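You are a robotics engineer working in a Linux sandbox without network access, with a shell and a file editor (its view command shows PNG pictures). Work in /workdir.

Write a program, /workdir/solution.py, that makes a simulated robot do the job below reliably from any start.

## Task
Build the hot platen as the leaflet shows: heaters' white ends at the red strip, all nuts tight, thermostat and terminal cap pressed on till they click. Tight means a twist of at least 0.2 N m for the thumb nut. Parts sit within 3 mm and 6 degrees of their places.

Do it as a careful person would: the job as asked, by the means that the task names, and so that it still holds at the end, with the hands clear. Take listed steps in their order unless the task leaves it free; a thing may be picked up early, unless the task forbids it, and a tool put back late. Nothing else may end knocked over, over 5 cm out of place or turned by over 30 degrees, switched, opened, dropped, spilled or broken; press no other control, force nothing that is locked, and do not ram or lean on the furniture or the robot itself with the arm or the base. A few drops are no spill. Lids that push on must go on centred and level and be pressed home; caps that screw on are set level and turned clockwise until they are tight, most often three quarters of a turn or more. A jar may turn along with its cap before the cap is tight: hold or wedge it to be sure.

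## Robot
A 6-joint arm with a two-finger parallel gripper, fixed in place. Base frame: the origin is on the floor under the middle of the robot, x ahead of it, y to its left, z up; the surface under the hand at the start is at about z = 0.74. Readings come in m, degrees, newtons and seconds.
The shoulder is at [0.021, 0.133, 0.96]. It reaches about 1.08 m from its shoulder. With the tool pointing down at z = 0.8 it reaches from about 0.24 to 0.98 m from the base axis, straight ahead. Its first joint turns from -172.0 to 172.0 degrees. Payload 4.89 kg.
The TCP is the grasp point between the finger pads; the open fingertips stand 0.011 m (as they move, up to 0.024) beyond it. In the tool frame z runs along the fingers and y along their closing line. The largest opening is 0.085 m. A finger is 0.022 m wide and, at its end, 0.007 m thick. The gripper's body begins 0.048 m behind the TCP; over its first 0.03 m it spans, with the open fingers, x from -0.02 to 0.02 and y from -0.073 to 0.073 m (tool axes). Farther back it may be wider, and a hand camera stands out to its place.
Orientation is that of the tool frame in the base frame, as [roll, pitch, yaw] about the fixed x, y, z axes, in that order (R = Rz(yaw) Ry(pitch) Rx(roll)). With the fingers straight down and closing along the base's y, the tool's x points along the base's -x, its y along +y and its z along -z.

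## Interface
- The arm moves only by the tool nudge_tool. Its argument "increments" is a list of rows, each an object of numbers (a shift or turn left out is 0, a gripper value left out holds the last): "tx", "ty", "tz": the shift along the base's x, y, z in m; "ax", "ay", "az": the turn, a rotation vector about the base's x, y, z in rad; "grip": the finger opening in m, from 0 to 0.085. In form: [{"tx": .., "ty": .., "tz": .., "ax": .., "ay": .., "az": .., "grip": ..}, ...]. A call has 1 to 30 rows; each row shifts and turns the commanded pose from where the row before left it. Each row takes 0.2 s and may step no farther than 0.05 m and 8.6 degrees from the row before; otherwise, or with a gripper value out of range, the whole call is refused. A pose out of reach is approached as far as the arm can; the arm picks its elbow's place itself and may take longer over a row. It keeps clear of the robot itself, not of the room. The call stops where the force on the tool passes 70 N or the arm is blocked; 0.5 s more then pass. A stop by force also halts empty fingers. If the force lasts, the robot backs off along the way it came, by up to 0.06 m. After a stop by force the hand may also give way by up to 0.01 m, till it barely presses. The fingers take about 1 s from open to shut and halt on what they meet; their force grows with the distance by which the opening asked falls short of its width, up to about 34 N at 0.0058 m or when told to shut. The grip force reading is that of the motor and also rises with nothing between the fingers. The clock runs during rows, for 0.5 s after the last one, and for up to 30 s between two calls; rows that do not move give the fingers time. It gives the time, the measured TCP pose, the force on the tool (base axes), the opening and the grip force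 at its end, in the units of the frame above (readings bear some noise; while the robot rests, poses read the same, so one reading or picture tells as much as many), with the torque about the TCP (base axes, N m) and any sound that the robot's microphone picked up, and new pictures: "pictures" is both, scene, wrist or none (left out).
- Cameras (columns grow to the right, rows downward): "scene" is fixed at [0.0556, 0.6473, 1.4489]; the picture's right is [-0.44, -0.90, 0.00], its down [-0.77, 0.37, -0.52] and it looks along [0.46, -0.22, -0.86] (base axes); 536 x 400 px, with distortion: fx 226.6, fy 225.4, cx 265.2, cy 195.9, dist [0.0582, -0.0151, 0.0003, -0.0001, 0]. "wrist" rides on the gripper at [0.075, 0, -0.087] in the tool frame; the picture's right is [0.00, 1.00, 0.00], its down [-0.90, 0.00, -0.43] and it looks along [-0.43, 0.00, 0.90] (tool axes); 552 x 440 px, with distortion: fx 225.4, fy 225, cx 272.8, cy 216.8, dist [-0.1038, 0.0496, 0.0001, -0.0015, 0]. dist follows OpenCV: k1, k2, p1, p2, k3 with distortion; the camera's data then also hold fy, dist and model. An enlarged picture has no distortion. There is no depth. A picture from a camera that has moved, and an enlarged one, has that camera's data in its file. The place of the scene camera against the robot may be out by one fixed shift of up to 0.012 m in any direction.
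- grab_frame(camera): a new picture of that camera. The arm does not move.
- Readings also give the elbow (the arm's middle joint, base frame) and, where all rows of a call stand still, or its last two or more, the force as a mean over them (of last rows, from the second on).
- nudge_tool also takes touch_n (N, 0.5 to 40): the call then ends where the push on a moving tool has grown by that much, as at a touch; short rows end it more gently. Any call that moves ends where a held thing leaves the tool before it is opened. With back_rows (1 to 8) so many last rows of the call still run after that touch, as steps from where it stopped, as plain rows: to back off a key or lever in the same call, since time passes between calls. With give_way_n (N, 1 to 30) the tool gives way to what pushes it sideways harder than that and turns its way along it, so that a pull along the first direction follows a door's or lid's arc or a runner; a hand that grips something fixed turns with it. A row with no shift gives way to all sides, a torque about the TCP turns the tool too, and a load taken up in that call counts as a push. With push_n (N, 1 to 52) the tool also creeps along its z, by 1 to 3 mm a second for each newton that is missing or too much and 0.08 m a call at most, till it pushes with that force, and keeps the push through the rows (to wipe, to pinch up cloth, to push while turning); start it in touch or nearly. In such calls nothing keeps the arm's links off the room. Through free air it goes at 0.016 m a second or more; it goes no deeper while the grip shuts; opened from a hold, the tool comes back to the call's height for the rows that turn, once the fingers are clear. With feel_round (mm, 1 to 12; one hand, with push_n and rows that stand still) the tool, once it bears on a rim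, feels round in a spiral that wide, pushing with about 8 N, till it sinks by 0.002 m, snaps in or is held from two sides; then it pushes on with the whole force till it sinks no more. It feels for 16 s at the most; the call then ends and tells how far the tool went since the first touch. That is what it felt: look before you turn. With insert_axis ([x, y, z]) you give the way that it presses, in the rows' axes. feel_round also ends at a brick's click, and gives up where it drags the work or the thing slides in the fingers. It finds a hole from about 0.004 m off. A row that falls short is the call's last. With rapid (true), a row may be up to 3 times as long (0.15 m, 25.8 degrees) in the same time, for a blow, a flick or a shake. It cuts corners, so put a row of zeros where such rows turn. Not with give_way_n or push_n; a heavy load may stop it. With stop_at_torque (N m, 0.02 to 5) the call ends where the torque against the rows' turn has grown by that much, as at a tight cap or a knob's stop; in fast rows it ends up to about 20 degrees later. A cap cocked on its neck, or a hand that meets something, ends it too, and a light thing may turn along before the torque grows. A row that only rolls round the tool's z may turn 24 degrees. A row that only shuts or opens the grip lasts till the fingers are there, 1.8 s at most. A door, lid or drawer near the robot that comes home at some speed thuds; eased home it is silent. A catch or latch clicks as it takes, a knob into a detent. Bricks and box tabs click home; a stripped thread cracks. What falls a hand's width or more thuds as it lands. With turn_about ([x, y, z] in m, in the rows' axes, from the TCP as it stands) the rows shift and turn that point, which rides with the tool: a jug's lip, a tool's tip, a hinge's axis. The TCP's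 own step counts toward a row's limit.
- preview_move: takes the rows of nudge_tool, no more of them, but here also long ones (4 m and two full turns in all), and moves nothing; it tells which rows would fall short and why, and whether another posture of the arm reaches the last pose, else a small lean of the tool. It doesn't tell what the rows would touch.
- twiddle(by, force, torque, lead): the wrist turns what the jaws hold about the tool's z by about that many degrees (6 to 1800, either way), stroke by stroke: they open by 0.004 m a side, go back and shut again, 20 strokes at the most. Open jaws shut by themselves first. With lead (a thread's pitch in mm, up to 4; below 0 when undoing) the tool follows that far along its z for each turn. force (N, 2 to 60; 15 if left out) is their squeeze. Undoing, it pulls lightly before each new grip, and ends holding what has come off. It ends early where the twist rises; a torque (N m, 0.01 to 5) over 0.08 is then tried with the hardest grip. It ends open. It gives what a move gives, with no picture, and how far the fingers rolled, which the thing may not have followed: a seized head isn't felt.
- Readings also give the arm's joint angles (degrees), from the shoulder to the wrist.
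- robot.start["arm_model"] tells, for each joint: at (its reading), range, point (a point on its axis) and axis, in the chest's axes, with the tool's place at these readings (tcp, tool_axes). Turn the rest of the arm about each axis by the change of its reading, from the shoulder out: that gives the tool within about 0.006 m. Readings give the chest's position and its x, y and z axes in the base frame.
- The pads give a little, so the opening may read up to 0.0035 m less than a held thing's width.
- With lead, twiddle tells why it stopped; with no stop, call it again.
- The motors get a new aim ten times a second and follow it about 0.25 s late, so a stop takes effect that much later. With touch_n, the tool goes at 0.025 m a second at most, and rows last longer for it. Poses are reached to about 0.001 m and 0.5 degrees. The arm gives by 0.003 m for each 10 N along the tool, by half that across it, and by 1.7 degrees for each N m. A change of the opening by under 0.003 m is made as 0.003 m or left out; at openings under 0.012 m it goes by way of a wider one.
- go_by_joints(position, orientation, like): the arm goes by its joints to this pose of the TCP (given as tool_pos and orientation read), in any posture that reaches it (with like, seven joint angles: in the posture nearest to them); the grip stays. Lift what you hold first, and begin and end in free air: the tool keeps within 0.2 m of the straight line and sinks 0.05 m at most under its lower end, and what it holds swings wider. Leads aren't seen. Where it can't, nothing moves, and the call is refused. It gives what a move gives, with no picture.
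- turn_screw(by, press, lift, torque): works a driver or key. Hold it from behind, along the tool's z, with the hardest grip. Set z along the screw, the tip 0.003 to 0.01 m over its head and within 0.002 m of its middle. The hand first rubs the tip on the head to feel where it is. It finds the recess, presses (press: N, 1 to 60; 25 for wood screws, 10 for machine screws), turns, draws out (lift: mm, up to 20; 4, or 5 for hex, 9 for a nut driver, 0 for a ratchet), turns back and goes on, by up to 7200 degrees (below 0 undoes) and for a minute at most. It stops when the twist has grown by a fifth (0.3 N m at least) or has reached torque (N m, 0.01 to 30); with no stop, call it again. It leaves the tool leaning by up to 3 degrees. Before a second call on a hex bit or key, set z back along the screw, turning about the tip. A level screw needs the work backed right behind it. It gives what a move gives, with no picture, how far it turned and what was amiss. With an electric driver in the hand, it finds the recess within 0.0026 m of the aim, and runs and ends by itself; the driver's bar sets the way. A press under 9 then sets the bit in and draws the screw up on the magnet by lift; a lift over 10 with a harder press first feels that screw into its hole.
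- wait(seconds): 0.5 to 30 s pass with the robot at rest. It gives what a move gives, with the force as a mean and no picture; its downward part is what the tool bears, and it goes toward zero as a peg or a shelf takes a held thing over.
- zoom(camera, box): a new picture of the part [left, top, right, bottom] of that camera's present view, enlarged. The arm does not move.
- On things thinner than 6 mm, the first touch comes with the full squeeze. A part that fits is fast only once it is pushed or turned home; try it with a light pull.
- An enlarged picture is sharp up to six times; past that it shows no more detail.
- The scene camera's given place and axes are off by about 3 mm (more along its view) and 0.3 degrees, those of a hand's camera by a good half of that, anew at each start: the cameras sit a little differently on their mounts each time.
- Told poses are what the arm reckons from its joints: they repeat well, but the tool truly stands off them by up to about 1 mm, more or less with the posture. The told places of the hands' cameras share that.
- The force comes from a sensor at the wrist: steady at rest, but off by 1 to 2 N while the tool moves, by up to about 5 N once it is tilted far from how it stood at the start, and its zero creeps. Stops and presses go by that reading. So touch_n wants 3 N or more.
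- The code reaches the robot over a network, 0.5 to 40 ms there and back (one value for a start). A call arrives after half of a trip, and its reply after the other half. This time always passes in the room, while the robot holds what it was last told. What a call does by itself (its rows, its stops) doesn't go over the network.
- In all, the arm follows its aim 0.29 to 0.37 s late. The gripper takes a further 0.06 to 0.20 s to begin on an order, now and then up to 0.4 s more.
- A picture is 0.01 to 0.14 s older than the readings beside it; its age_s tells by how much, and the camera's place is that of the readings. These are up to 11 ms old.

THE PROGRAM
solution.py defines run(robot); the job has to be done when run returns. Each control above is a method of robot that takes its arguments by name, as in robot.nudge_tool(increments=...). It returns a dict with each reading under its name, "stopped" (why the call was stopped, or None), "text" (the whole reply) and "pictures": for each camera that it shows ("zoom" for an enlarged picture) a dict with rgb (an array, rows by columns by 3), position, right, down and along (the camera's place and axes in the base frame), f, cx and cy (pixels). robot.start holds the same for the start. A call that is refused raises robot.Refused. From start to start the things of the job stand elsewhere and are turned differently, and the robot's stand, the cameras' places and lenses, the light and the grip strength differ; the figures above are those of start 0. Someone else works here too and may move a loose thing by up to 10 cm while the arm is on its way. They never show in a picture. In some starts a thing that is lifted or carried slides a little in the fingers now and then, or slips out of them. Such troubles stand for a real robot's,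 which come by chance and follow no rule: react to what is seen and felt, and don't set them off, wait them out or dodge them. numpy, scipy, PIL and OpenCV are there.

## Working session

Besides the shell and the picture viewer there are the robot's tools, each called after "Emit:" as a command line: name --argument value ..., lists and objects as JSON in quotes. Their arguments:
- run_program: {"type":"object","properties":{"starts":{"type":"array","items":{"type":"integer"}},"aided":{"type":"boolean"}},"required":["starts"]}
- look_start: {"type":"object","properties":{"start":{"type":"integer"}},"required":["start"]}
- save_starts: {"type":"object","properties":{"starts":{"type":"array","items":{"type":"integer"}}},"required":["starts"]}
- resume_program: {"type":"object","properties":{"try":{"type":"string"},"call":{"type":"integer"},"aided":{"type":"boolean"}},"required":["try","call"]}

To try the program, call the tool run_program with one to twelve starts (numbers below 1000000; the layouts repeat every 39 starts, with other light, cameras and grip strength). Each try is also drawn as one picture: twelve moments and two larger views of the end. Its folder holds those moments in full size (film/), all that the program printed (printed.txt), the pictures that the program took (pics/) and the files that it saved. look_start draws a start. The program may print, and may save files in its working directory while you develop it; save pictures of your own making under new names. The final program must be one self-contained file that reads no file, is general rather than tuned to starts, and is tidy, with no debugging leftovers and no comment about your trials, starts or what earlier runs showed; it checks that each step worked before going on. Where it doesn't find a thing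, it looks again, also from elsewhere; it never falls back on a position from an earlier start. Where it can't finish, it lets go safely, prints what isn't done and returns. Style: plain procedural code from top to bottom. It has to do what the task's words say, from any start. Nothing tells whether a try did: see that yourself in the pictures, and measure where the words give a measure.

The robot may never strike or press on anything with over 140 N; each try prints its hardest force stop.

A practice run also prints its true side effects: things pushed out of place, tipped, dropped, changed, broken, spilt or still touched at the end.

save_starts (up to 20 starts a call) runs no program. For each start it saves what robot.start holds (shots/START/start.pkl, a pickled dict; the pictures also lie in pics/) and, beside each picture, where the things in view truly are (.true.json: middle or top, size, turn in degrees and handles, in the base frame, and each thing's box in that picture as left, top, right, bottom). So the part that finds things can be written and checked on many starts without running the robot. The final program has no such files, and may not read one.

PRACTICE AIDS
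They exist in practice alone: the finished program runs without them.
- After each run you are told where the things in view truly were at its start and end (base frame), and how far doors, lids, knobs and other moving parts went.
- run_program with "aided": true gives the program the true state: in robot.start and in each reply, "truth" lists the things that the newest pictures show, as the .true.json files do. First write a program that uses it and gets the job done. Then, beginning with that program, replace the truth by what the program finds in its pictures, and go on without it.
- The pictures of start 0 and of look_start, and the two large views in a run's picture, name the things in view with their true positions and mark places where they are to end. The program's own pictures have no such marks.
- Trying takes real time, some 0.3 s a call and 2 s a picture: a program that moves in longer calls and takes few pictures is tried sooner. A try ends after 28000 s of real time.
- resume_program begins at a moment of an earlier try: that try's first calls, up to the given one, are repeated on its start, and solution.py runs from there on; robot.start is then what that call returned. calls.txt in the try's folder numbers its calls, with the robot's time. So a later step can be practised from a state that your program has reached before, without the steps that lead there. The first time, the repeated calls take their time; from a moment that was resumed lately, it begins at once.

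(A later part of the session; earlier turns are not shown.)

Emit:
run_program --starts '[20,21,22,23,24,25,26,27,28,29,30,31]'

```text
start 20: the program ran to its end; ended at 1620 s after 627 calls; force stops 0; side effects: none; picture: runs/049_start20/film.png
truly, at the start (base frame, m): cartridge heater middle [0.404, 0.876, 0.746], turned 64.0 degrees; cartridge heater middle [0.28, 0.737, 0.752], turned -42.0 degrees; cartridge heater middle [0.399, 0.676, 0.758], turned -52.0 degrees; cartridge heater middle [0.421, 0.648, 0.758], turned -52.0 degrees; heat sensor middle [0.629, 0.342, 0.754], turned -30.0 degrees; copper clamp bar middle [0.291, 0.54, 0.745], turned 129.0 degrees; insulating block middle [0.289, 0.83, 0.746], turned 45.0 degrees; copper clamp bar middle [0.287, 0.631, 0.745], turned -52.0 degrees; insulating block middle [0.192, 0.901, 0.746], turned -179.0 degrees; platen cover middle [0.837, 0.346, 0.767], turned 95.0 degrees; white spacer middle [0.609, 0.313, 0.747], turned 78.0 degrees; white spacer middle [0.626, 0.389, 0.747], turned -143.0 degrees; white spacer middle [0.68, 0.607, 0.747], turned 84.0 degrees; white spacer middle [0.623, 0.477, 0.747], turned -19.0 degrees; terminal cap middle [0.587, 0.235, 0.749], turned -41.0 degrees; thumb nut middle [0.483, 0.376, 0.747], turned -170.0 degrees
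truly, at the end (base frame, m): platen cover middle [0.494, 0.523, 0.808], turned -46.0 degrees; terminal cap middle [0.534, 0.561, 0.822], turned -15.0 degrees; thumb nut middle [0.582, 0.509, 0.815], turned 138.0 degrees; thumb nut middle [0.508, 0.435, 0.815], turned 25.0 degrees; thumb nut middle [0.481, 0.611, 0.815], turned 9.0 degrees; thumb nut middle [0.407, 0.538, 0.815], turned 102.0 degrees; heater plate middle [0.495, 0.523, 0.78], turned -45.0 degrees; sensor stand middle [0.562, 0.647, 0.75], turned -45.0 degrees; heater stand middle [0.388, 0.69, 0.749], turned -52.0 degrees; leaflet middle [0.714, 0.785, 0.873], turned -48.0 degrees
The platen is built.

start 21: the program ran to its end; ended at 1578 s after 654 calls; force stops 0; side effects: none; picture: runs/049_start21/film.png
truly, at the start (base frame, m): cartridge heater middle [0.451, 0.765, 0.746], turned 142.0 degrees; cartridge heater middle [0.556, 0.751, 0.758], turned -51.0 degrees; cartridge heater middle [0.579, 0.723, 0.758], turned -51.0 degrees; cartridge heater middle [0.601, 0.695, 0.758], turned -51.0 degrees; copper clamp bar middle [0.339, 0.618, 0.745], turned 108.0 degrees; insulating block middle [0.427, 0.803, 0.746], turned 45.0 degrees; copper clamp bar middle [0.473, 0.584, 0.745], turned -130.0 degrees; insulating block middle [0.272, 0.801, 0.746], turned 16.0 degrees; platen cover middle [1.039, 0.358, 0.767], turned -79.0 degrees; white spacer middle [0.843, 0.456, 0.747], turned -124.0 degrees; white spacer middle [0.883, 0.436, 0.747], turned -115.0 degrees; white spacer middle [0.888, 0.2, 0.747], turned 40.0 degrees; white spacer middle [0.913, 0.512, 0.747], turned 179.0 degrees; safety thermostat middle [0.824, 0.577, 0.749], turned -61.0 degrees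; terminal cap middle [0.717, 0.263, 0.749], turned -170.0 degrees; thumb nut middle [0.71, 0.39, 0.747], turned -87.0 degrees
truly, at the end (base frame, m): platen cover middle [0.636, 0.524, 0.808], turned -45.0 degrees; terminal cap middle [0.675, 0.563, 0.822], turned -155.0 degrees; thumb nut middle [0.723, 0.51, 0.815], turned -107.0 degrees; thumb nut middle [0.622, 0.612, 0.815], turned 137.0 degrees; thumb nut middle [0.548, 0.538, 0.815], turned -43.0 degrees; thumb nut middle [0.65, 0.436, 0.815], turned 143.0 degrees; heater plate middle [0.636, 0.524, 0.78], turned -45.0 degrees; sensor stand middle [0.703, 0.647, 0.75], turned -45.0 degrees; heater stand middle [0.567, 0.737, 0.749], turned -51.0 degrees; leaflet middle [0.91, 0.735, 0.873], turned -42.0 degrees
The platen is built.

start 22: the program ran to its end; ended at 1633 s after 689 calls; force stops 0; side effects: none; picture: runs/049_start22/film.png
truly, at the start (base frame, m): cartridge heater middle [0.483, 0.742, 0.758], turned -55.0 degrees; cartridge heater middle [0.533, 0.728, 0.758], turned -62.0 degrees; cartridge heater middle [0.55, 0.696, 0.758], turned -62.0 degrees; cartridge heater middle [0.567, 0.664, 0.758], turned -62.0 degrees; copper clamp bar middle [0.334, 0.608, 0.745], turned 110.0 degrees; insulating block middle [0.39, 0.763, 0.746], turned 51.0 degrees; copper clamp bar middle [0.508, 0.477, 0.745], turned 145.0 degrees; insulating block middle [0.34, 0.893, 0.746], turned 82.0 degrees; platen cover middle [1.021, 0.367, 0.767], turned -106.0 degrees; white spacer middle [0.877, 0.255, 0.747], turned -43.0 degrees; white spacer middle [0.567, 0.356, 0.747], turned -135.0 degrees; terminal cap middle [0.839, 0.417, 0.749], turned -5.0 degrees; thumb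 nut middle [0.634, 0.338, 0.747], turned -49.0 degrees; thumb nut middle [0.702, 0.263, 0.747], turned 24.0 degrees; thumb nut middle [0.735, 0.436, 0.747], turned -29.0 degrees; thumb nut middle [0.666, 0.383, 0.747], turned -19.0 degrees
truly, at the end (base frame, m): platen cover middle [0.636, 0.523, 0.808], turned -45.0 degrees; terminal cap middle [0.675, 0.562, 0.822], turned 10.0 degrees; thumb nut middle [0.724, 0.509, 0.815], turned -69.0 degrees; thumb nut middle [0.548, 0.537, 0.815], turned 34.0 degrees; thumb nut middle [0.622, 0.611, 0.815], turned 76.0 degrees; thumb nut middle [0.65, 0.436, 0.815], turned -39.0 degrees; heater plate middle [0.636, 0.523, 0.78], turned -45.0 degrees; sensor stand middle [0.704, 0.647, 0.75], turned -45.0 degrees; heater stand middle [0.542, 0.712, 0.749], turned -62.0 degrees; leaflet middle [0.823, 0.83, 0.873], turned -44.0 degrees
The platen is built.

start 23: the program ran to its end; ended at 1680 s after 675 calls; force stops 0; side effects: none; picture: runs/049_start23/film.png
truly, at the start (base frame, m): cartridge heater middle [0.476, 0.784, 0.746], turned 127.0 degrees; cartridge heater middle [0.573, 0.763, 0.758], turned -53.0 degrees; cartridge heater middle [0.594, 0.735, 0.758], turned -53.0 degrees; cartridge heater middle [0.615, 0.706, 0.758], turned -53.0 degrees; heat sensor middle [0.508, 0.572, 0.754], turned -122.0 degrees; copper clamp bar middle [0.4, 0.645, 0.745], turned -51.0 degrees; insulating block middle [0.427, 0.803, 0.746], turned 45.0 degrees; copper clamp bar middle [0.575, 0.368, 0.745], turned -29.0 degrees; insulating block middle [0.421, 0.922, 0.746], turned 39.0 degrees; platen cover middle [0.991, 0.391, 0.767], turned 76.0 degrees; white spacer middle [0.455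, 0.495, 0.747], turned -90.0 degrees; white spacer middle [0.761, 0.545, 0.747], turned 129.0 degrees; white spacer middle [0.775, 0.584, 0.747], turned 129.0 degrees; safety thermostat middle [0.727, 0.689, 0.749], turned 63.0 degrees; terminal cap middle [0.785, 0.296, 0.749], turned 13.0 degrees; thumb nut middle [0.663, 0.387, 0.747], turned -41.0 degrees
truly, at the end (base frame, m): platen cover middle [0.509, 0.527, 0.808], turned -71.0 degrees; terminal cap middle [0.561, 0.545, 0.822], turned 32.0 degrees; thumb nut middle [0.484, 0.442, 0.815], turned -143.0 degrees; thumb nut middle [0.534, 0.612, 0.815], turned -27.0 degrees; thumb nut middle [0.582, 0.476, 0.815], turned -109.0 degrees; thumb nut middle [0.436, 0.578, 0.815], turned -83.0 degrees; heater plate middle [0.509, 0.527, 0.78], turned -71.0 degrees; sensor stand middle [0.703, 0.647, 0.75], turned -45.0 degrees; heater stand middle [0.583, 0.749, 0.749], turned -53.0 degrees; leaflet middle [0.831, 0.758, 0.873], turned -45.0 degrees
The platen is built.

start 24: the program ran to its end; ended at 1833 s after 774 calls; force stops 0; side effects: none; picture: runs/049_start24/film.png
truly, at the start (base frame, m): cartridge heater middle [0.487, 0.666, 0.758], turned -45.0 degrees; cartridge heater middle [0.513, 0.641, 0.758], turned -45.0 degrees; cartridge heater middle [0.538, 0.616, 0.758], turned -45.0 degrees; cartridge heater middle [0.564, 0.59, 0.758], turned -45.0 degrees; copper clamp bar middle [0.354, 0.459, 0.745], turned 161.0 degrees; insulating block middle [0.392, 0.697, 0.746], turned 45.0 degrees; copper clamp bar middle [0.426, 0.555, 0.745], turned -58.0 degrees; insulating block middle [0.313, 0.757, 0.746], turned -167.0 degrees; platen cover middle [1.009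, 0.2, 0.767], turned -152.0 degrees; white spacer middle [0.658, 0.164, 0.747], turned -32.0 degrees; white spacer middle [0.46, 0.408, 0.747], turned 23.0 degrees; white spacer middle [0.701, 0.082, 0.747], turned 67.0 degrees; terminal cap middle [0.819, 0.32, 0.749], turned -175.0 degrees; thumb nut middle [0.643, 0.218, 0.747], turned -68.0 degrees; thumb nut middle [0.7, 0.26, 0.747], turned 45.0 degrees; thumb nut middle [0.746, 0.293, 0.747], turned 107.0 degrees
truly, at the end (base frame, m): platen cover middle [0.508, 0.425, 0.809], turned -50.0 degrees; terminal cap middle [0.55, 0.46, 0.822], turned -167.0 degrees; thumb nut middle [0.501, 0.513, 0.816], turned 170.0 degrees; thumb nut middle [0.421, 0.445, 0.816], turned -120.0 degrees; thumb nut middle [0.594, 0.403, 0.816], turned 48.0 degrees; thumb nut middle [0.514, 0.336, 0.816], turned -144.0 degrees; heater plate middle [0.507, 0.424, 0.78], turned -50.0 degrees; sensor stand middle [0.668, 0.541, 0.75], turned -45.0 degrees; heater stand middle [0.521, 0.632, 0.749], turned -48.0 degrees; leaflet middle [0.915, 0.619, 0.873], turned -46.0 degrees
The platen is built.

start 25: the program ran to its end; ended at 1574 s after 653 calls; force stops 0; side effects: none; picture: runs/049_start25/film.png
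truly, at the start (base frame, m): cartridge heater middle [0.313, 0.754, 0.75], turned 106.0 degrees; cartridge heater middle [0.402, 0.719, 0.758], turned -42.0 degrees; cartridge heater middle [0.428, 0.695, 0.758], turned -42.0 degrees; cartridge heater middle [0.504, 0.725, 0.755], turned -41.0 degrees; heat sensor middle [0.502, 0.376, 0.754], turned -44.0 degrees; copper clamp bar middle [0.326, 0.504, 0.745], turned 82.0 degrees; insulating block middle [0.147, 0.798, 0.746], turned -136.0 degrees; copper clamp bar middle [0.37, 0.604, 0.745], turned -49.0 degrees; insulating block middle [0.392, 0.926, 0.746], turned 118.0 degrees; platen cover middle [0.786, 0.224, 0.767], turned 129.0 degrees; terminal cap middle [0.654, 0.173, 0.749], turned -84.0 degrees; thumb nut middle [0.476, 0.305, 0.747], turned -61.0 degrees; thumb nut middle [0.552, 0.241, 0.747], turned 148.0 degrees; thumb nut middle [0.677, 0.413, 0.747], turned 33.0 degrees; thumb nut middle [0.707, 0.366, 0.747], turned 45.0 degrees
truly, at the end (base frame, m): platen cover middle [0.531, 0.487, 0.808], turned -45.0 degrees; terminal cap middle [0.57, 0.526, 0.822], turned -53.0 degrees; thumb nut middle [0.544, 0.4, 0.815], turned -126.0 degrees; thumb nut middle [0.618, 0.473, 0.816], turned -41.0 degrees; thumb nut middle [0.442, 0.501, 0.815], turned 36.0 degrees; thumb nut middle [0.516, 0.575, 0.816], turned -87.0 degrees; heater plate middle [0.53, 0.487, 0.78], turned -45.0 degrees; sensor stand middle [0.598, 0.612, 0.75], turned -45.0 degrees; leaflet middle [0.777, 0.731, 0.873], turned -49.0 degrees; heater stand middle [0.414, 0.708, 0.749], turned -42.0 degrees
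The platen is built.

start 26: the program ran to its end; ended at 1550 s after 645 calls; force stops 0; side effects: none; picture: runs/049_start26/film.png
truly, at the start (base frame, m): cartridge heater middle [0.498, 0.875, 0.746], turned 121.0 degrees; cartridge heater middle [0.458, 0.73, 0.758], turned -45.0 degrees; cartridge heater middle [0.483, 0.705, 0.758], turned -45.0 degrees; cartridge heater middle [0.508, 0.68, 0.758], turned -45.0 degrees; copper clamp bar middle [0.443, 0.445, 0.745], turned 131.0 degrees; insulating block middle [0.347, 0.824, 0.746], turned 55.0 degrees; copper clamp bar middle [0.37, 0.648, 0.745], turned -35.0 degrees; insulating block middle [0.295, 0.88, 0.746], turned 42.0 degrees; platen cover middle [0.858, 0.335, 0.767], turned 120.0 degrees; white spacer middle [0.695, 0.599, 0.747], turned -21.0 degrees; white spacer middle [0.609, 0.721, 0.747], turned -122.0 degrees; white spacer middle [0.428, 0.551, 0.747], turned -11.0 degrees; white spacer middle [0.732, 0.55, 0.747], turned 14.0 degrees; safety thermostat middle [0.683, 0.552, 0.749], turned 48.0 degrees; terminal cap middle [0.587, 0.25, 0.749], turned 114.0 degrees; thumb nut middle [0.639, 0.356, 0.747], turned 11.0 degrees
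truly, at the end (base frame, m): platen cover middle [0.565, 0.521, 0.808], turned -45.0 degrees; terminal cap middle [0.604, 0.56, 0.822], turned 144.0 degrees; thumb nut middle [0.478, 0.537, 0.816], turned -149.0 degrees; thumb nut middle [0.58, 0.435, 0.815], turned 163.0 degrees; thumb nut middle [0.551, 0.61, 0.816], turned 92.0 degrees; thumb nut middle [0.653, 0.508, 0.815], turned -42.0 degrees; heater plate middle [0.565, 0.522, 0.78], turned -45.0 degrees; sensor stand middle [0.633, 0.647, 0.75], turned -45.0 degrees; leaflet middle [0.795, 0.738, 0.873], turned -45.0 degrees; heater stand middle [0.47, 0.718, 0.749], turned -45.0 degrees
The platen is built.

start 27: the program ran to its end; ended at 1657 s after 661 calls; force stops 0; side effects: none; picture: runs/049_start27/film.png
truly, at the start (base frame, m): cartridge heater middle [0.401, 0.779, 0.758], turned -41.0 degrees; cartridge heater middle [0.346, 0.843, 0.746], turned 133.0 degrees; cartridge heater middle [0.456, 0.732, 0.758], turned -41.0 degrees; cartridge heater middle [0.483, 0.709, 0.758], turned -41.0 degrees; heat sensor middle [0.639, 0.608, 0.754], turned 10.0 degrees; copper clamp bar middle [0.279, 0.649, 0.745], turned 167.0 degrees; insulating block middle [0.465, 0.875, 0.746], turned -47.0 degrees; copper clamp bar middle [0.352, 0.695, 0.745], turned -47.0 degrees; insulating block middle [0.244, 0.943, 0.746], turned -53.0 degrees; platen cover middle [0.825, 0.351, 0.767], turned -48.0 degrees; white spacer middle [0.59, 0.271, 0.747], turned -98.0 degrees; white spacer middle [0.714, 0.462, 0.747], turned 144.0 degrees; white spacer middle [0.435, 0.411, 0.747], turned 130.0 degrees; white spacer middle [0.696, 0.671, 0.747], turned -111.0 degrees;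 safety thermostat middle [0.71, 0.586, 0.749], turned -21.0 degrees; terminal cap middle [0.663, 0.334, 0.749], turned -130.0 degrees
truly, at the end (base frame, m): platen cover middle [0.53, 0.558, 0.808], turned -45.0 degrees; terminal cap middle [0.568, 0.598, 0.822], turned -106.0 degrees; thumb nut middle [0.516, 0.646, 0.815], turned 101.0 degrees; thumb nut middle [0.442, 0.572, 0.815], turned -6.0 degrees; thumb nut middle [0.544, 0.47, 0.815], turned -110.0 degrees; thumb nut middle [0.617, 0.544, 0.815], turned -43.0 degrees; heater plate middle [0.53, 0.558, 0.78], turned -45.0 degrees; sensor stand middle [0.598, 0.682, 0.75], turned -45.0 degrees; heater stand middle [0.442, 0.744, 0.749], turned -41.0 degrees; leaflet middle [0.846, 0.729, 0.873], turned -39.0 degrees
The platen is built.

start 28: the program ran to its end; ended at 1684 s after 671 calls; force stops 0; side effects: none; picture: runs/049_start28/film.png
truly, at the start (base frame, m): cartridge heater middle [0.287, 0.758, 0.758], turned -116.0 degrees; cartridge heater middle [0.358, 0.684, 0.758], turned -56.0 degrees; cartridge heater middle [0.378, 0.654, 0.758], turned -56.0 degrees; cartridge heater middle [0.398, 0.624, 0.758], turned -56.0 degrees; heat sensor middle [0.58, 0.595, 0.754], turned 111.0 degrees; copper clamp bar middle [0.145, 0.649, 0.745], turned 48.0 degrees; insulating block middle [0.274, 0.774, 0.746], turned 34.0 degrees; copper clamp bar middle [0.233, 0.542, 0.745], turned -68.0 degrees; insulating block middle [0.114, 0.813, 0.746], turned 4.0 degrees; platen cover middle [0.797, 0.241, 0.767], turned 154.0 degrees; white spacer middle [0.568, 0.53, 0.747], turned 37.0 degrees; white spacer middle [0.514, 0.681, 0.747], turned 179.0 degrees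; white spacer middle [0.534, 0.395, 0.747], turned 174.0 degrees; white spacer middle [0.42, 0.339, 0.747], turned -24.0 degrees; safety thermostat middle [0.664, 0.547, 0.749], turned -115.0 degrees; terminal cap middle [0.541, 0.33, 0.749], turned 82.0 degrees
truly, at the end (base frame, m): platen cover middle [0.458, 0.488, 0.808], turned -45.0 degrees; terminal cap middle [0.496, 0.527, 0.822], turned 97.0 degrees; thumb nut middle [0.546, 0.475, 0.815], turned -22.0 degrees; thumb nut middle [0.371, 0.502, 0.815], turned -166.0 degrees; thumb nut middle [0.444, 0.576, 0.815], turned 12.0 degrees; thumb nut middle [0.473, 0.401, 0.815], turned 83.0 degrees; heater plate middle [0.459, 0.489, 0.78], turned -45.0 degrees; sensor stand middle [0.527, 0.612, 0.75], turned -45.0 degrees; heater stand middle [0.368, 0.669, 0.749], turned -56.0 degrees; leaflet middle [0.659, 0.739, 0.873], turned -44.0 degrees
The platen is built.

start 29: the program ran to its end; ended at 1581 s after 660 calls; force stops 0; side effects: none; picture: runs/049_start29/film.png
truly, at the start (base frame, m): cartridge heater middle [0.396, 0.594, 0.746], turned -16.0 degrees; cartridge heater middle [0.518, 0.629, 0.758], turned -44.0 degrees; cartridge heater middle [0.544, 0.604, 0.758], turned -44.0 degrees; cartridge heater middle [0.57, 0.579, 0.758], turned -44.0 degrees; heat sensor middle [0.699, 0.549, 0.754], turned 46.0 degrees; copper clamp bar middle [0.383, 0.48, 0.745], turned 137.0 degrees; insulating block middle [0.328, 0.626, 0.746], turned 58.0 degrees; copper clamp bar middle [0.425, 0.341, 0.745], turned 149.0 degrees; insulating block middle [0.207, 0.713, 0.746], turned 90.0 degrees; platen cover middle [0.886, 0.205, 0.767], turned -136.0 degrees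; white spacer middle [0.52, 0.278, 0.747], turned -2.0 degrees; white spacer middle [0.747, 0.45, 0.747], turned -66.0 degrees; white spacer middle [0.72, 0.115, 0.747], turned 94.0 degrees; white spacer middle [0.868, 0.342, 0.747], turned 129.0 degrees; safety thermostat middle [0.751, 0.251, 0.749], turned -76.0 degrees; terminal cap middle [0.649, 0.175, 0.749], turned 107.0 degrees
truly, at the end (base frame, m): platen cover middle [0.564, 0.383, 0.808], turned -45.0 degrees; terminal cap middle [0.603, 0.422, 0.822], turned 137.0 degrees; thumb nut middle [0.579, 0.295, 0.815], turned -36.0 degrees; thumb nut middle [0.551, 0.47, 0.815], turned 121.0 degrees; thumb nut middle [0.652, 0.369, 0.815], turned -82.0 degrees; thumb nut middle [0.477, 0.397, 0.815], turned -49.0 degrees; heater plate middle [0.565, 0.383, 0.78], turned -45.0 degrees; sensor stand middle [0.633, 0.506, 0.75], turned -45.0 degrees; heater stand middle [0.531, 0.617, 0.749], turned -44.0 degrees; leaflet middle [0.866, 0.578, 0.873], turned -47.0 degrees
The platen is built.

start 30: the program ran to its end; ended at 1679 s after 654 calls; force stops 0; side effects: none; picture: runs/049_start30/film.png
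truly, at the start (base frame, m): cartridge heater middle [0.427, 0.726, 0.758], turned -51.0 degrees; cartridge heater middle [0.45, 0.698, 0.758], turned -51.0 degrees; cartridge heater middle [0.473, 0.671, 0.758], turned -51.0 degrees; cartridge heater middle [0.496, 0.643, 0.758], turned -51.0 degrees; heat sensor middle [0.585, 0.679, 0.754], turned -33.0 degrees; copper clamp bar middle [0.373, 0.589, 0.745], turned 142.0 degrees; insulating block middle [0.364, 0.794, 0.746], turned 36.0 degrees; copper clamp bar middle [0.322, 0.494, 0.745], turned -27.0 degrees; insulating block middle [0.245, 0.643, 0.746], turned 50.0 degrees; platen cover middle [0.84, 0.243, 0.767], turned 47.0 degrees; white spacer middle [0.818, 0.41, 0.747], turned -150.0 degrees; white spacer middle [0.398, 0.401, 0.747], turned -12.0 degrees; white spacer middle [0.656, 0.305, 0.747], turned 36.0 degrees; safety thermostat middle [0.724, 0.446, 0.749], turned 101.0 degrees; terminal cap middle [0.663, 0.13, 0.749], turned -102.0 degrees; thumb nut middle [0.533, 0.27, 0.747], turned 139.0 degrees
truly, at the end (base frame, m): platen cover middle [0.533, 0.488, 0.808], turned -44.0 degrees; terminal cap middle [0.572, 0.528, 0.822], turned -76.0 degrees; thumb nut middle [0.518, 0.576, 0.815], turned -165.0 degrees; thumb nut middle [0.548, 0.401, 0.815], turned -98.0 degrees; thumb nut middle [0.621, 0.476, 0.815], turned -151.0 degrees; thumb nut middle [0.445, 0.502, 0.815], turned 83.0 degrees; heater plate middle [0.533, 0.489, 0.78], turned -44.0 degrees; sensor stand middle [0.598, 0.612, 0.75], turned -45.0 degrees; heater stand middle [0.462, 0.685, 0.749], turned -51.0 degrees; leaflet middle [0.772, 0.719, 0.873], turned -43.0 degrees
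The platen is built.

start 31: the program ran to its end; ended at 1628 s after 680 calls; force stops 0; side effects: none; picture: runs/049_start31/film.png
truly, at the start (base frame, m): cartridge heater middle [0.408, 0.815, 0.758], turned -66.0 degrees; cartridge heater middle [0.423, 0.782, 0.758], turned -66.0 degrees; cartridge heater middle [0.438, 0.749, 0.758], turned -66.0 degrees; cartridge heater middle [0.452, 0.716, 0.758], turned -66.0 degrees; copper clamp bar middle [0.271, 0.59, 0.745], turned -50.0 degrees; insulating block middle [0.155, 0.728, 0.746], turned 20.0 degrees; copper clamp bar middle [0.405, 0.448, 0.745], turned 143.0 degrees; insulating block middle [0.288, 0.925, 0.746], turned 19.0 degrees; platen cover middle [0.823, 0.24, 0.767], turned -47.0 degrees; white spacer middle [0.547, 0.402, 0.747], turned -107.0 degrees; white spacer middle [0.841, 0.407, 0.747], turned 65.0 degrees; white spacer middle [0.673, 0.493, 0.747], turned -112.0 degrees; white spacer middle [0.709, 0.563, 0.747], turned 126.0 degrees; safety thermostat middle [0.628, 0.548, 0.749], turned 44.0 degrees; terminal cap middle [0.564, 0.332, 0.749], turned -92.0 degrees; thumb nut middle [0.637, 0.381, 0.747], turned -78.0 degrees
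truly, at the end (base frame, m): copper clamp bar middle [0.458, 0.487, 0.774], turned -45.0 degrees; platen cover middle [0.496, 0.524, 0.808], turned -45.0 degrees; terminal cap middle [0.535, 0.562, 0.822], turned -77.0 degrees; thumb nut middle [0.509, 0.436, 0.815], turned -166.0 degrees; thumb nut middle [0.583, 0.51, 0.815], turned -45.0 degrees; thumb nut middle [0.407, 0.538, 0.815], turned -179.0 degrees; thumb nut middle [0.48, 0.611, 0.815], turned -97.0 degrees; heater plate middle [0.495, 0.524, 0.78], turned -45.0 degrees; sensor stand middle [0.562, 0.647, 0.75], turned -45.0 degrees; heater stand middle [0.43, 0.765, 0.749], turned -66.0 degrees; leaflet middle [0.708, 0.798, 0.873], turned -50.0 degrees
The platen is built.
```

```bash
cd /workdir && ls runs/049_start23 && ls runs/049_start23/pics | wc -l && ls runs/049_start23/film && head -c 1500 runs/049_start23/calls.txt && cat pq.py && for s in $(seq 20 31); do echo "== $s: snaps $(grep -c -i -E 'snap|click' runs/049_start$s/calls.txt) torque $(grep -c 'rose to the torque' runs/049_start$s/calls.txt)"; grep -i -E "thud|left the|slip|crack|blocked" runs/049_start$s/calls.txt | cut -c1-220; done
```

```text
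calls.txt
film
film.png
pics
printed.txt
solution.py
374
00_0s.png
01_40s.png
02_99s.png
03_142s.png
04_225s.png
05_318s.png
06_489s.png
07_678s.png
08_888s.png
09_1099s.png
10_1420s.png
11_1680s.png
1 1.6 s nudge_tool
2 3.5 s nudge_tool
3 3.5 s zoom
4 5.6 s nudge_tool
5 5.6 s zoom
6 7.6 s nudge_tool
7 7.7 s zoom
8 9.7 s nudge_tool
9 9.7 s zoom
10 11.8 s nudge_tool
11 11.8 s zoom
12 13.9 s nudge_tool
13 13.9 s zoom
14 16.0 s nudge_tool
15 16.0 s zoom
16 18.5 s nudge_tool
17 18.5 s zoom
18 20.8 s nudge_tool
19 20.8 s zoom
20 23.1 s nudge_tool
21 23.1 s zoom
22 25.3 s nudge_tool
23 25.3 s zoom
24 27.6 s nudge_tool
25 27.6 s zoom
26 29.9 s nudge_tool
27 29.9 s zoom
28 32.2 s nudge_tool
29 32.2 s zoom
30 40.3 s nudge_tool
31 40.3 s zoom
32 42.7 s nudge_tool
33 42.7 s zoom
34 45.1 s nudge_tool
35 45.1 s zoom
36 49.0 s nudge_tool
37 49.0 s zoom
38 51.5 s nudge_tool
39 51.5 s zoom
40 55.4 s nudge_tool
41 55.4 s zoom
42 67.0 s nudge_tool
43 67.0 s zoom
44 70.8 s nudge_tool
45 70.8 s zoom
46 75.5 s nudge_tool
47 78.2 s nudge_tool
48 79.5 s nudge_tool
49 79.5 s zoom
50 81.9 s nudge_tool
51 83.2 s nudge_tool
52 84.6 s nudge_tool
53 87.1 s nudge_tool
54 89.4 s nudge_tool
55 90.7 s nudge_tool
56 90.7 s zoom
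57 90.8 s zoom
58 92.5 s nudge_tool
59 93.8 s nudge_tool
60 95.3 s nudge_tool
61 96.7 s nudge_tool
62 98.6 s nudge_tool
63 99.9 s nudge_tool
64 101.2 s nudge_tool
65 102.2 s nudge_tool
66 103.9 s nudge_tool
67 103.9 s zoom
68 103.9 s zoom
69 108.4 s nudge_tool
70 108.4 s zoom
71 111.8 s nudge_tool
72 111.9 s zoom
73 116.9 s nudge_tool
74 120.2 s nudge_tool
75 121.4 s nudge_tool
76 121.4 s zoom
77 123.9 s nudge_tool
78 125.1 s nudge_tool
79 126.6 s nudge_tool
80 132.3 s nudge_tool
8"""pq.py RUNPREFIX cols scale start:pic,pic start:pic ... -> pics/m1.png"""
import sys,glob,cv2,numpy as np
cols=int(sys.argv[2]); k=float(sys.argv[3]); ims=[]
for a in sys.argv[4:]:
    s,ps=a.split(':'); run='/workdir/runs/%s_start%s'%(sys.argv[1],s)
    fs=sorted(glob.glob(run+'/pics/*zoom*.png'),key=lambda f:int(f.split('/')[-1].split('_')[0]))
    for n in ps.split(','):
        im=cv2.resize(cv2.imread(fs[int(n)-1]),(int(552*k),int(443*k)),interpolation=cv2.INTER_AREA); cv2.putText(im,s+':'+n,(4,18),0,.6,(0,255,255),2); ims.append(im)
while len(ims)%cols: ims.append(ims[0]*0)
cv2.imwrite('/workdir/pics/m1.png',np.vstack([np.hstack(ims[i:i+cols]) for i in range(0,len(ims),cols)]))
== 20: snaps 0 torque 0
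== 21: snaps 0 torque 0
== 22: snaps 0 torque 0
== 23: snaps 0 torque 0
== 24: snaps 0 torque 0
== 25: snaps 0 torque 0
== 26: snaps 0 torque 0
== 27: snaps 0 torque 0
== 28: snaps 0 torque 0
== 29: snaps 0 torque 0
== 30: snaps 0 torque 0
== 31: snaps 0 torque 0
```

View /workdir/runs/049_start23/film.png

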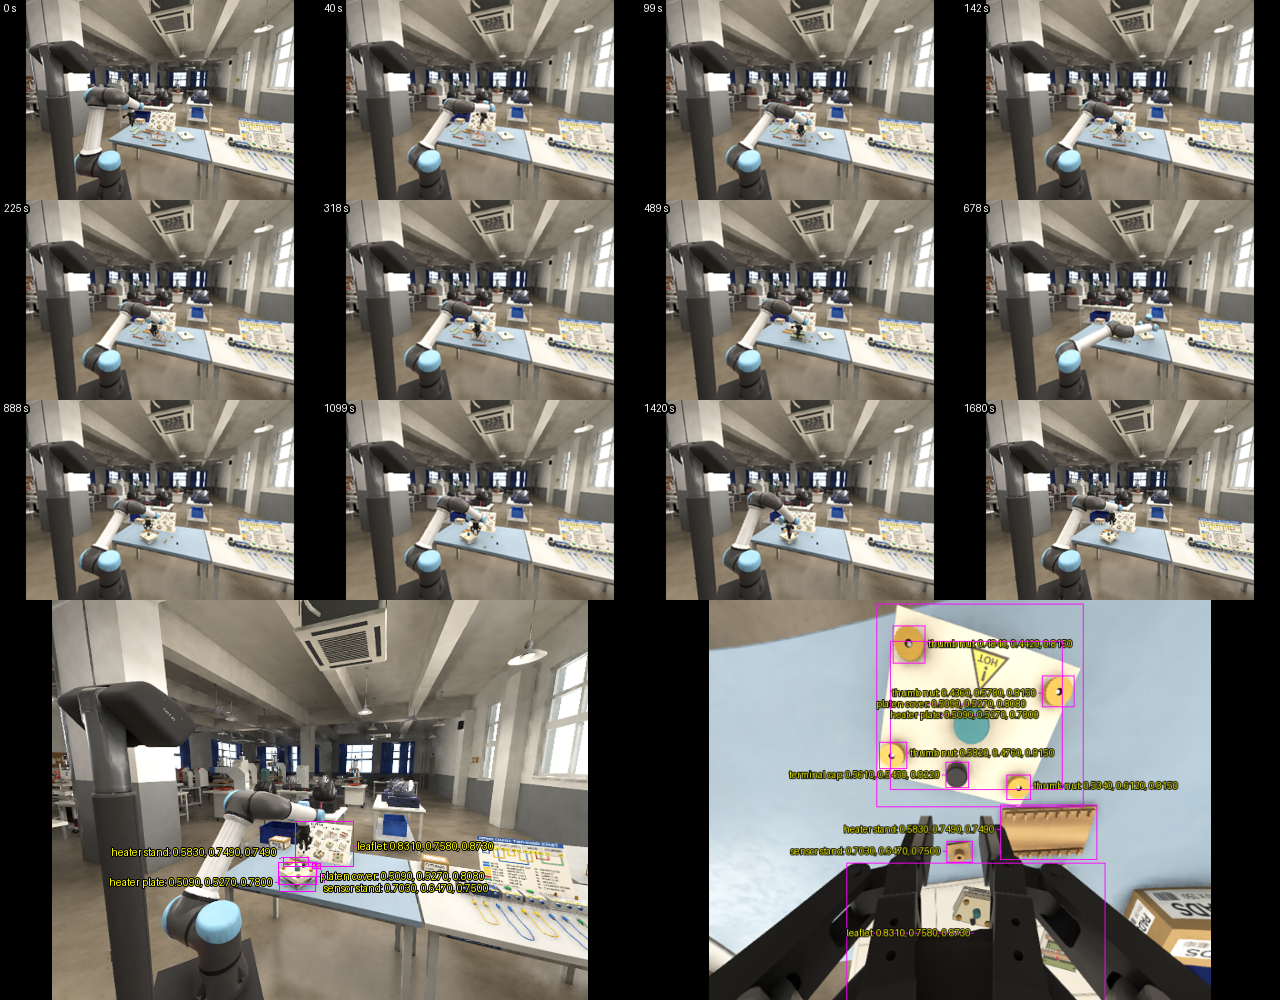

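```bash
cd /workdir && ls runs/049_start23/pics | head -8 && ls runs/049_start23/pics/*zoom*.png | wc -l && cat $(ls runs/049_start23/pics/*zoom*.json | head -1) | head -c 900; echo; python pq.py 049 8 0.36 23:$(seq -s, 13 60)
```

```text
000_scene.json
000_scene.png
000_wrist.json
000_wrist.png
003_zoom.json
003_zoom.png
006_zoom.json
006_zoom.png
185
{"position": [0.1736, 0.589, 1.05], "right": [0.1881, 0.9821, -0.0056], "down": [0.9458, -0.1797, 0.2705], "along": [0.2647, -0.0561, -0.9627], "f": 370.1, "cx": 270.8, "cy": 356.1, "age_s": 0.029}
```

View /workdir/pics/m1.png

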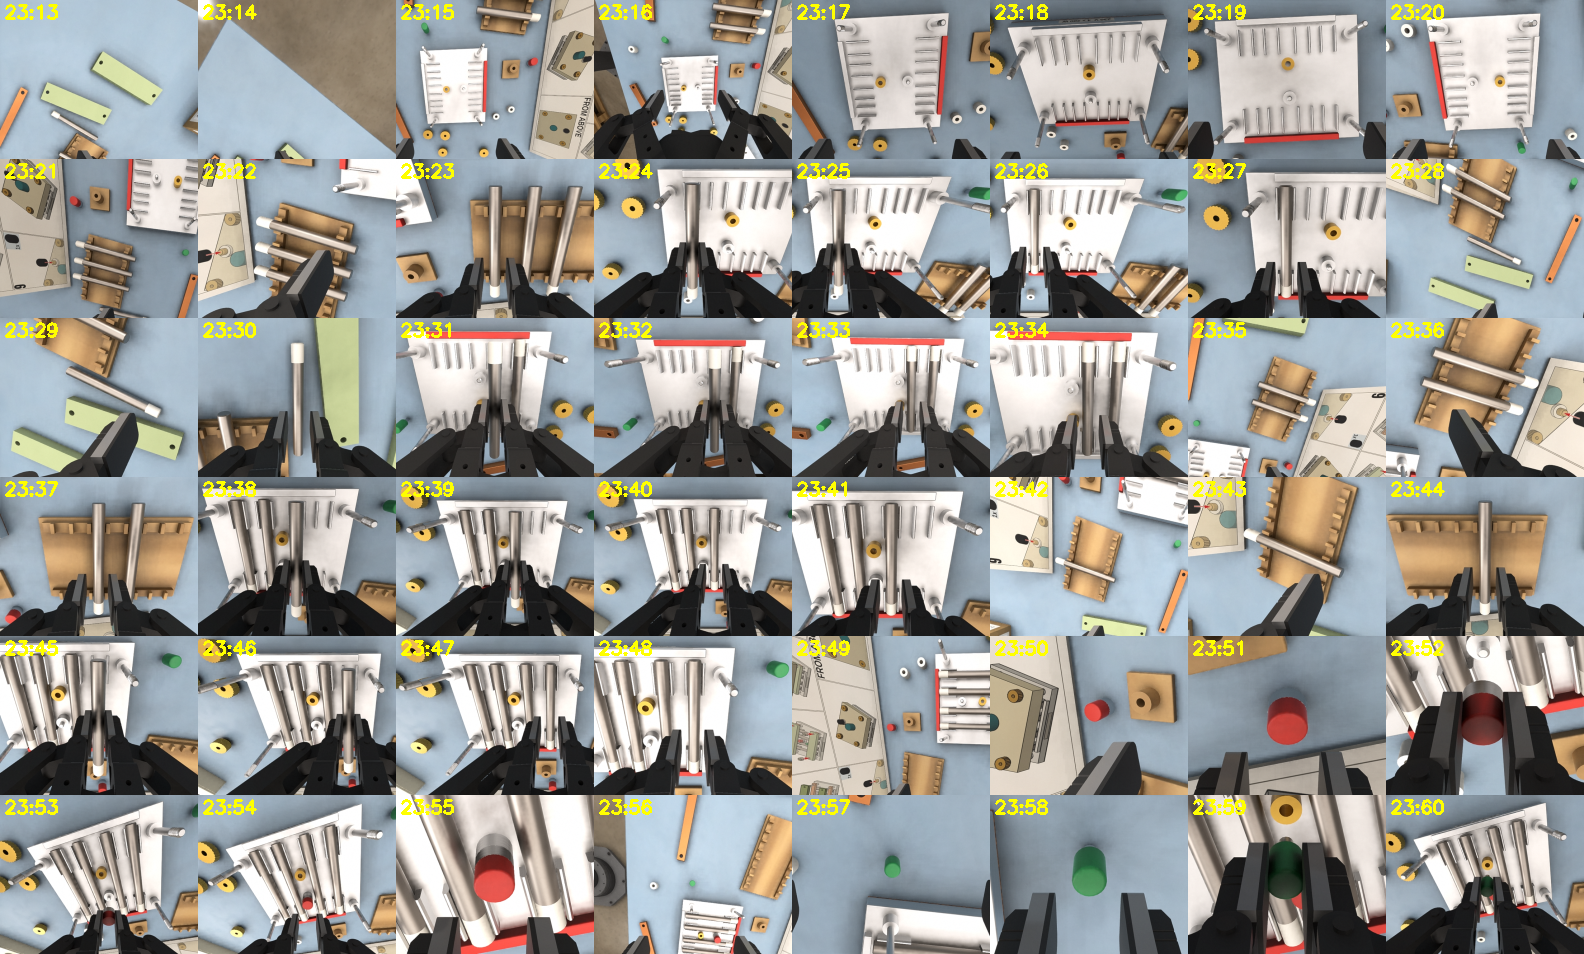

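```bash
cd /workdir && python pq.py 049 8 0.36 23:$(seq -s, 122 169)
```

```text
(no output)
```

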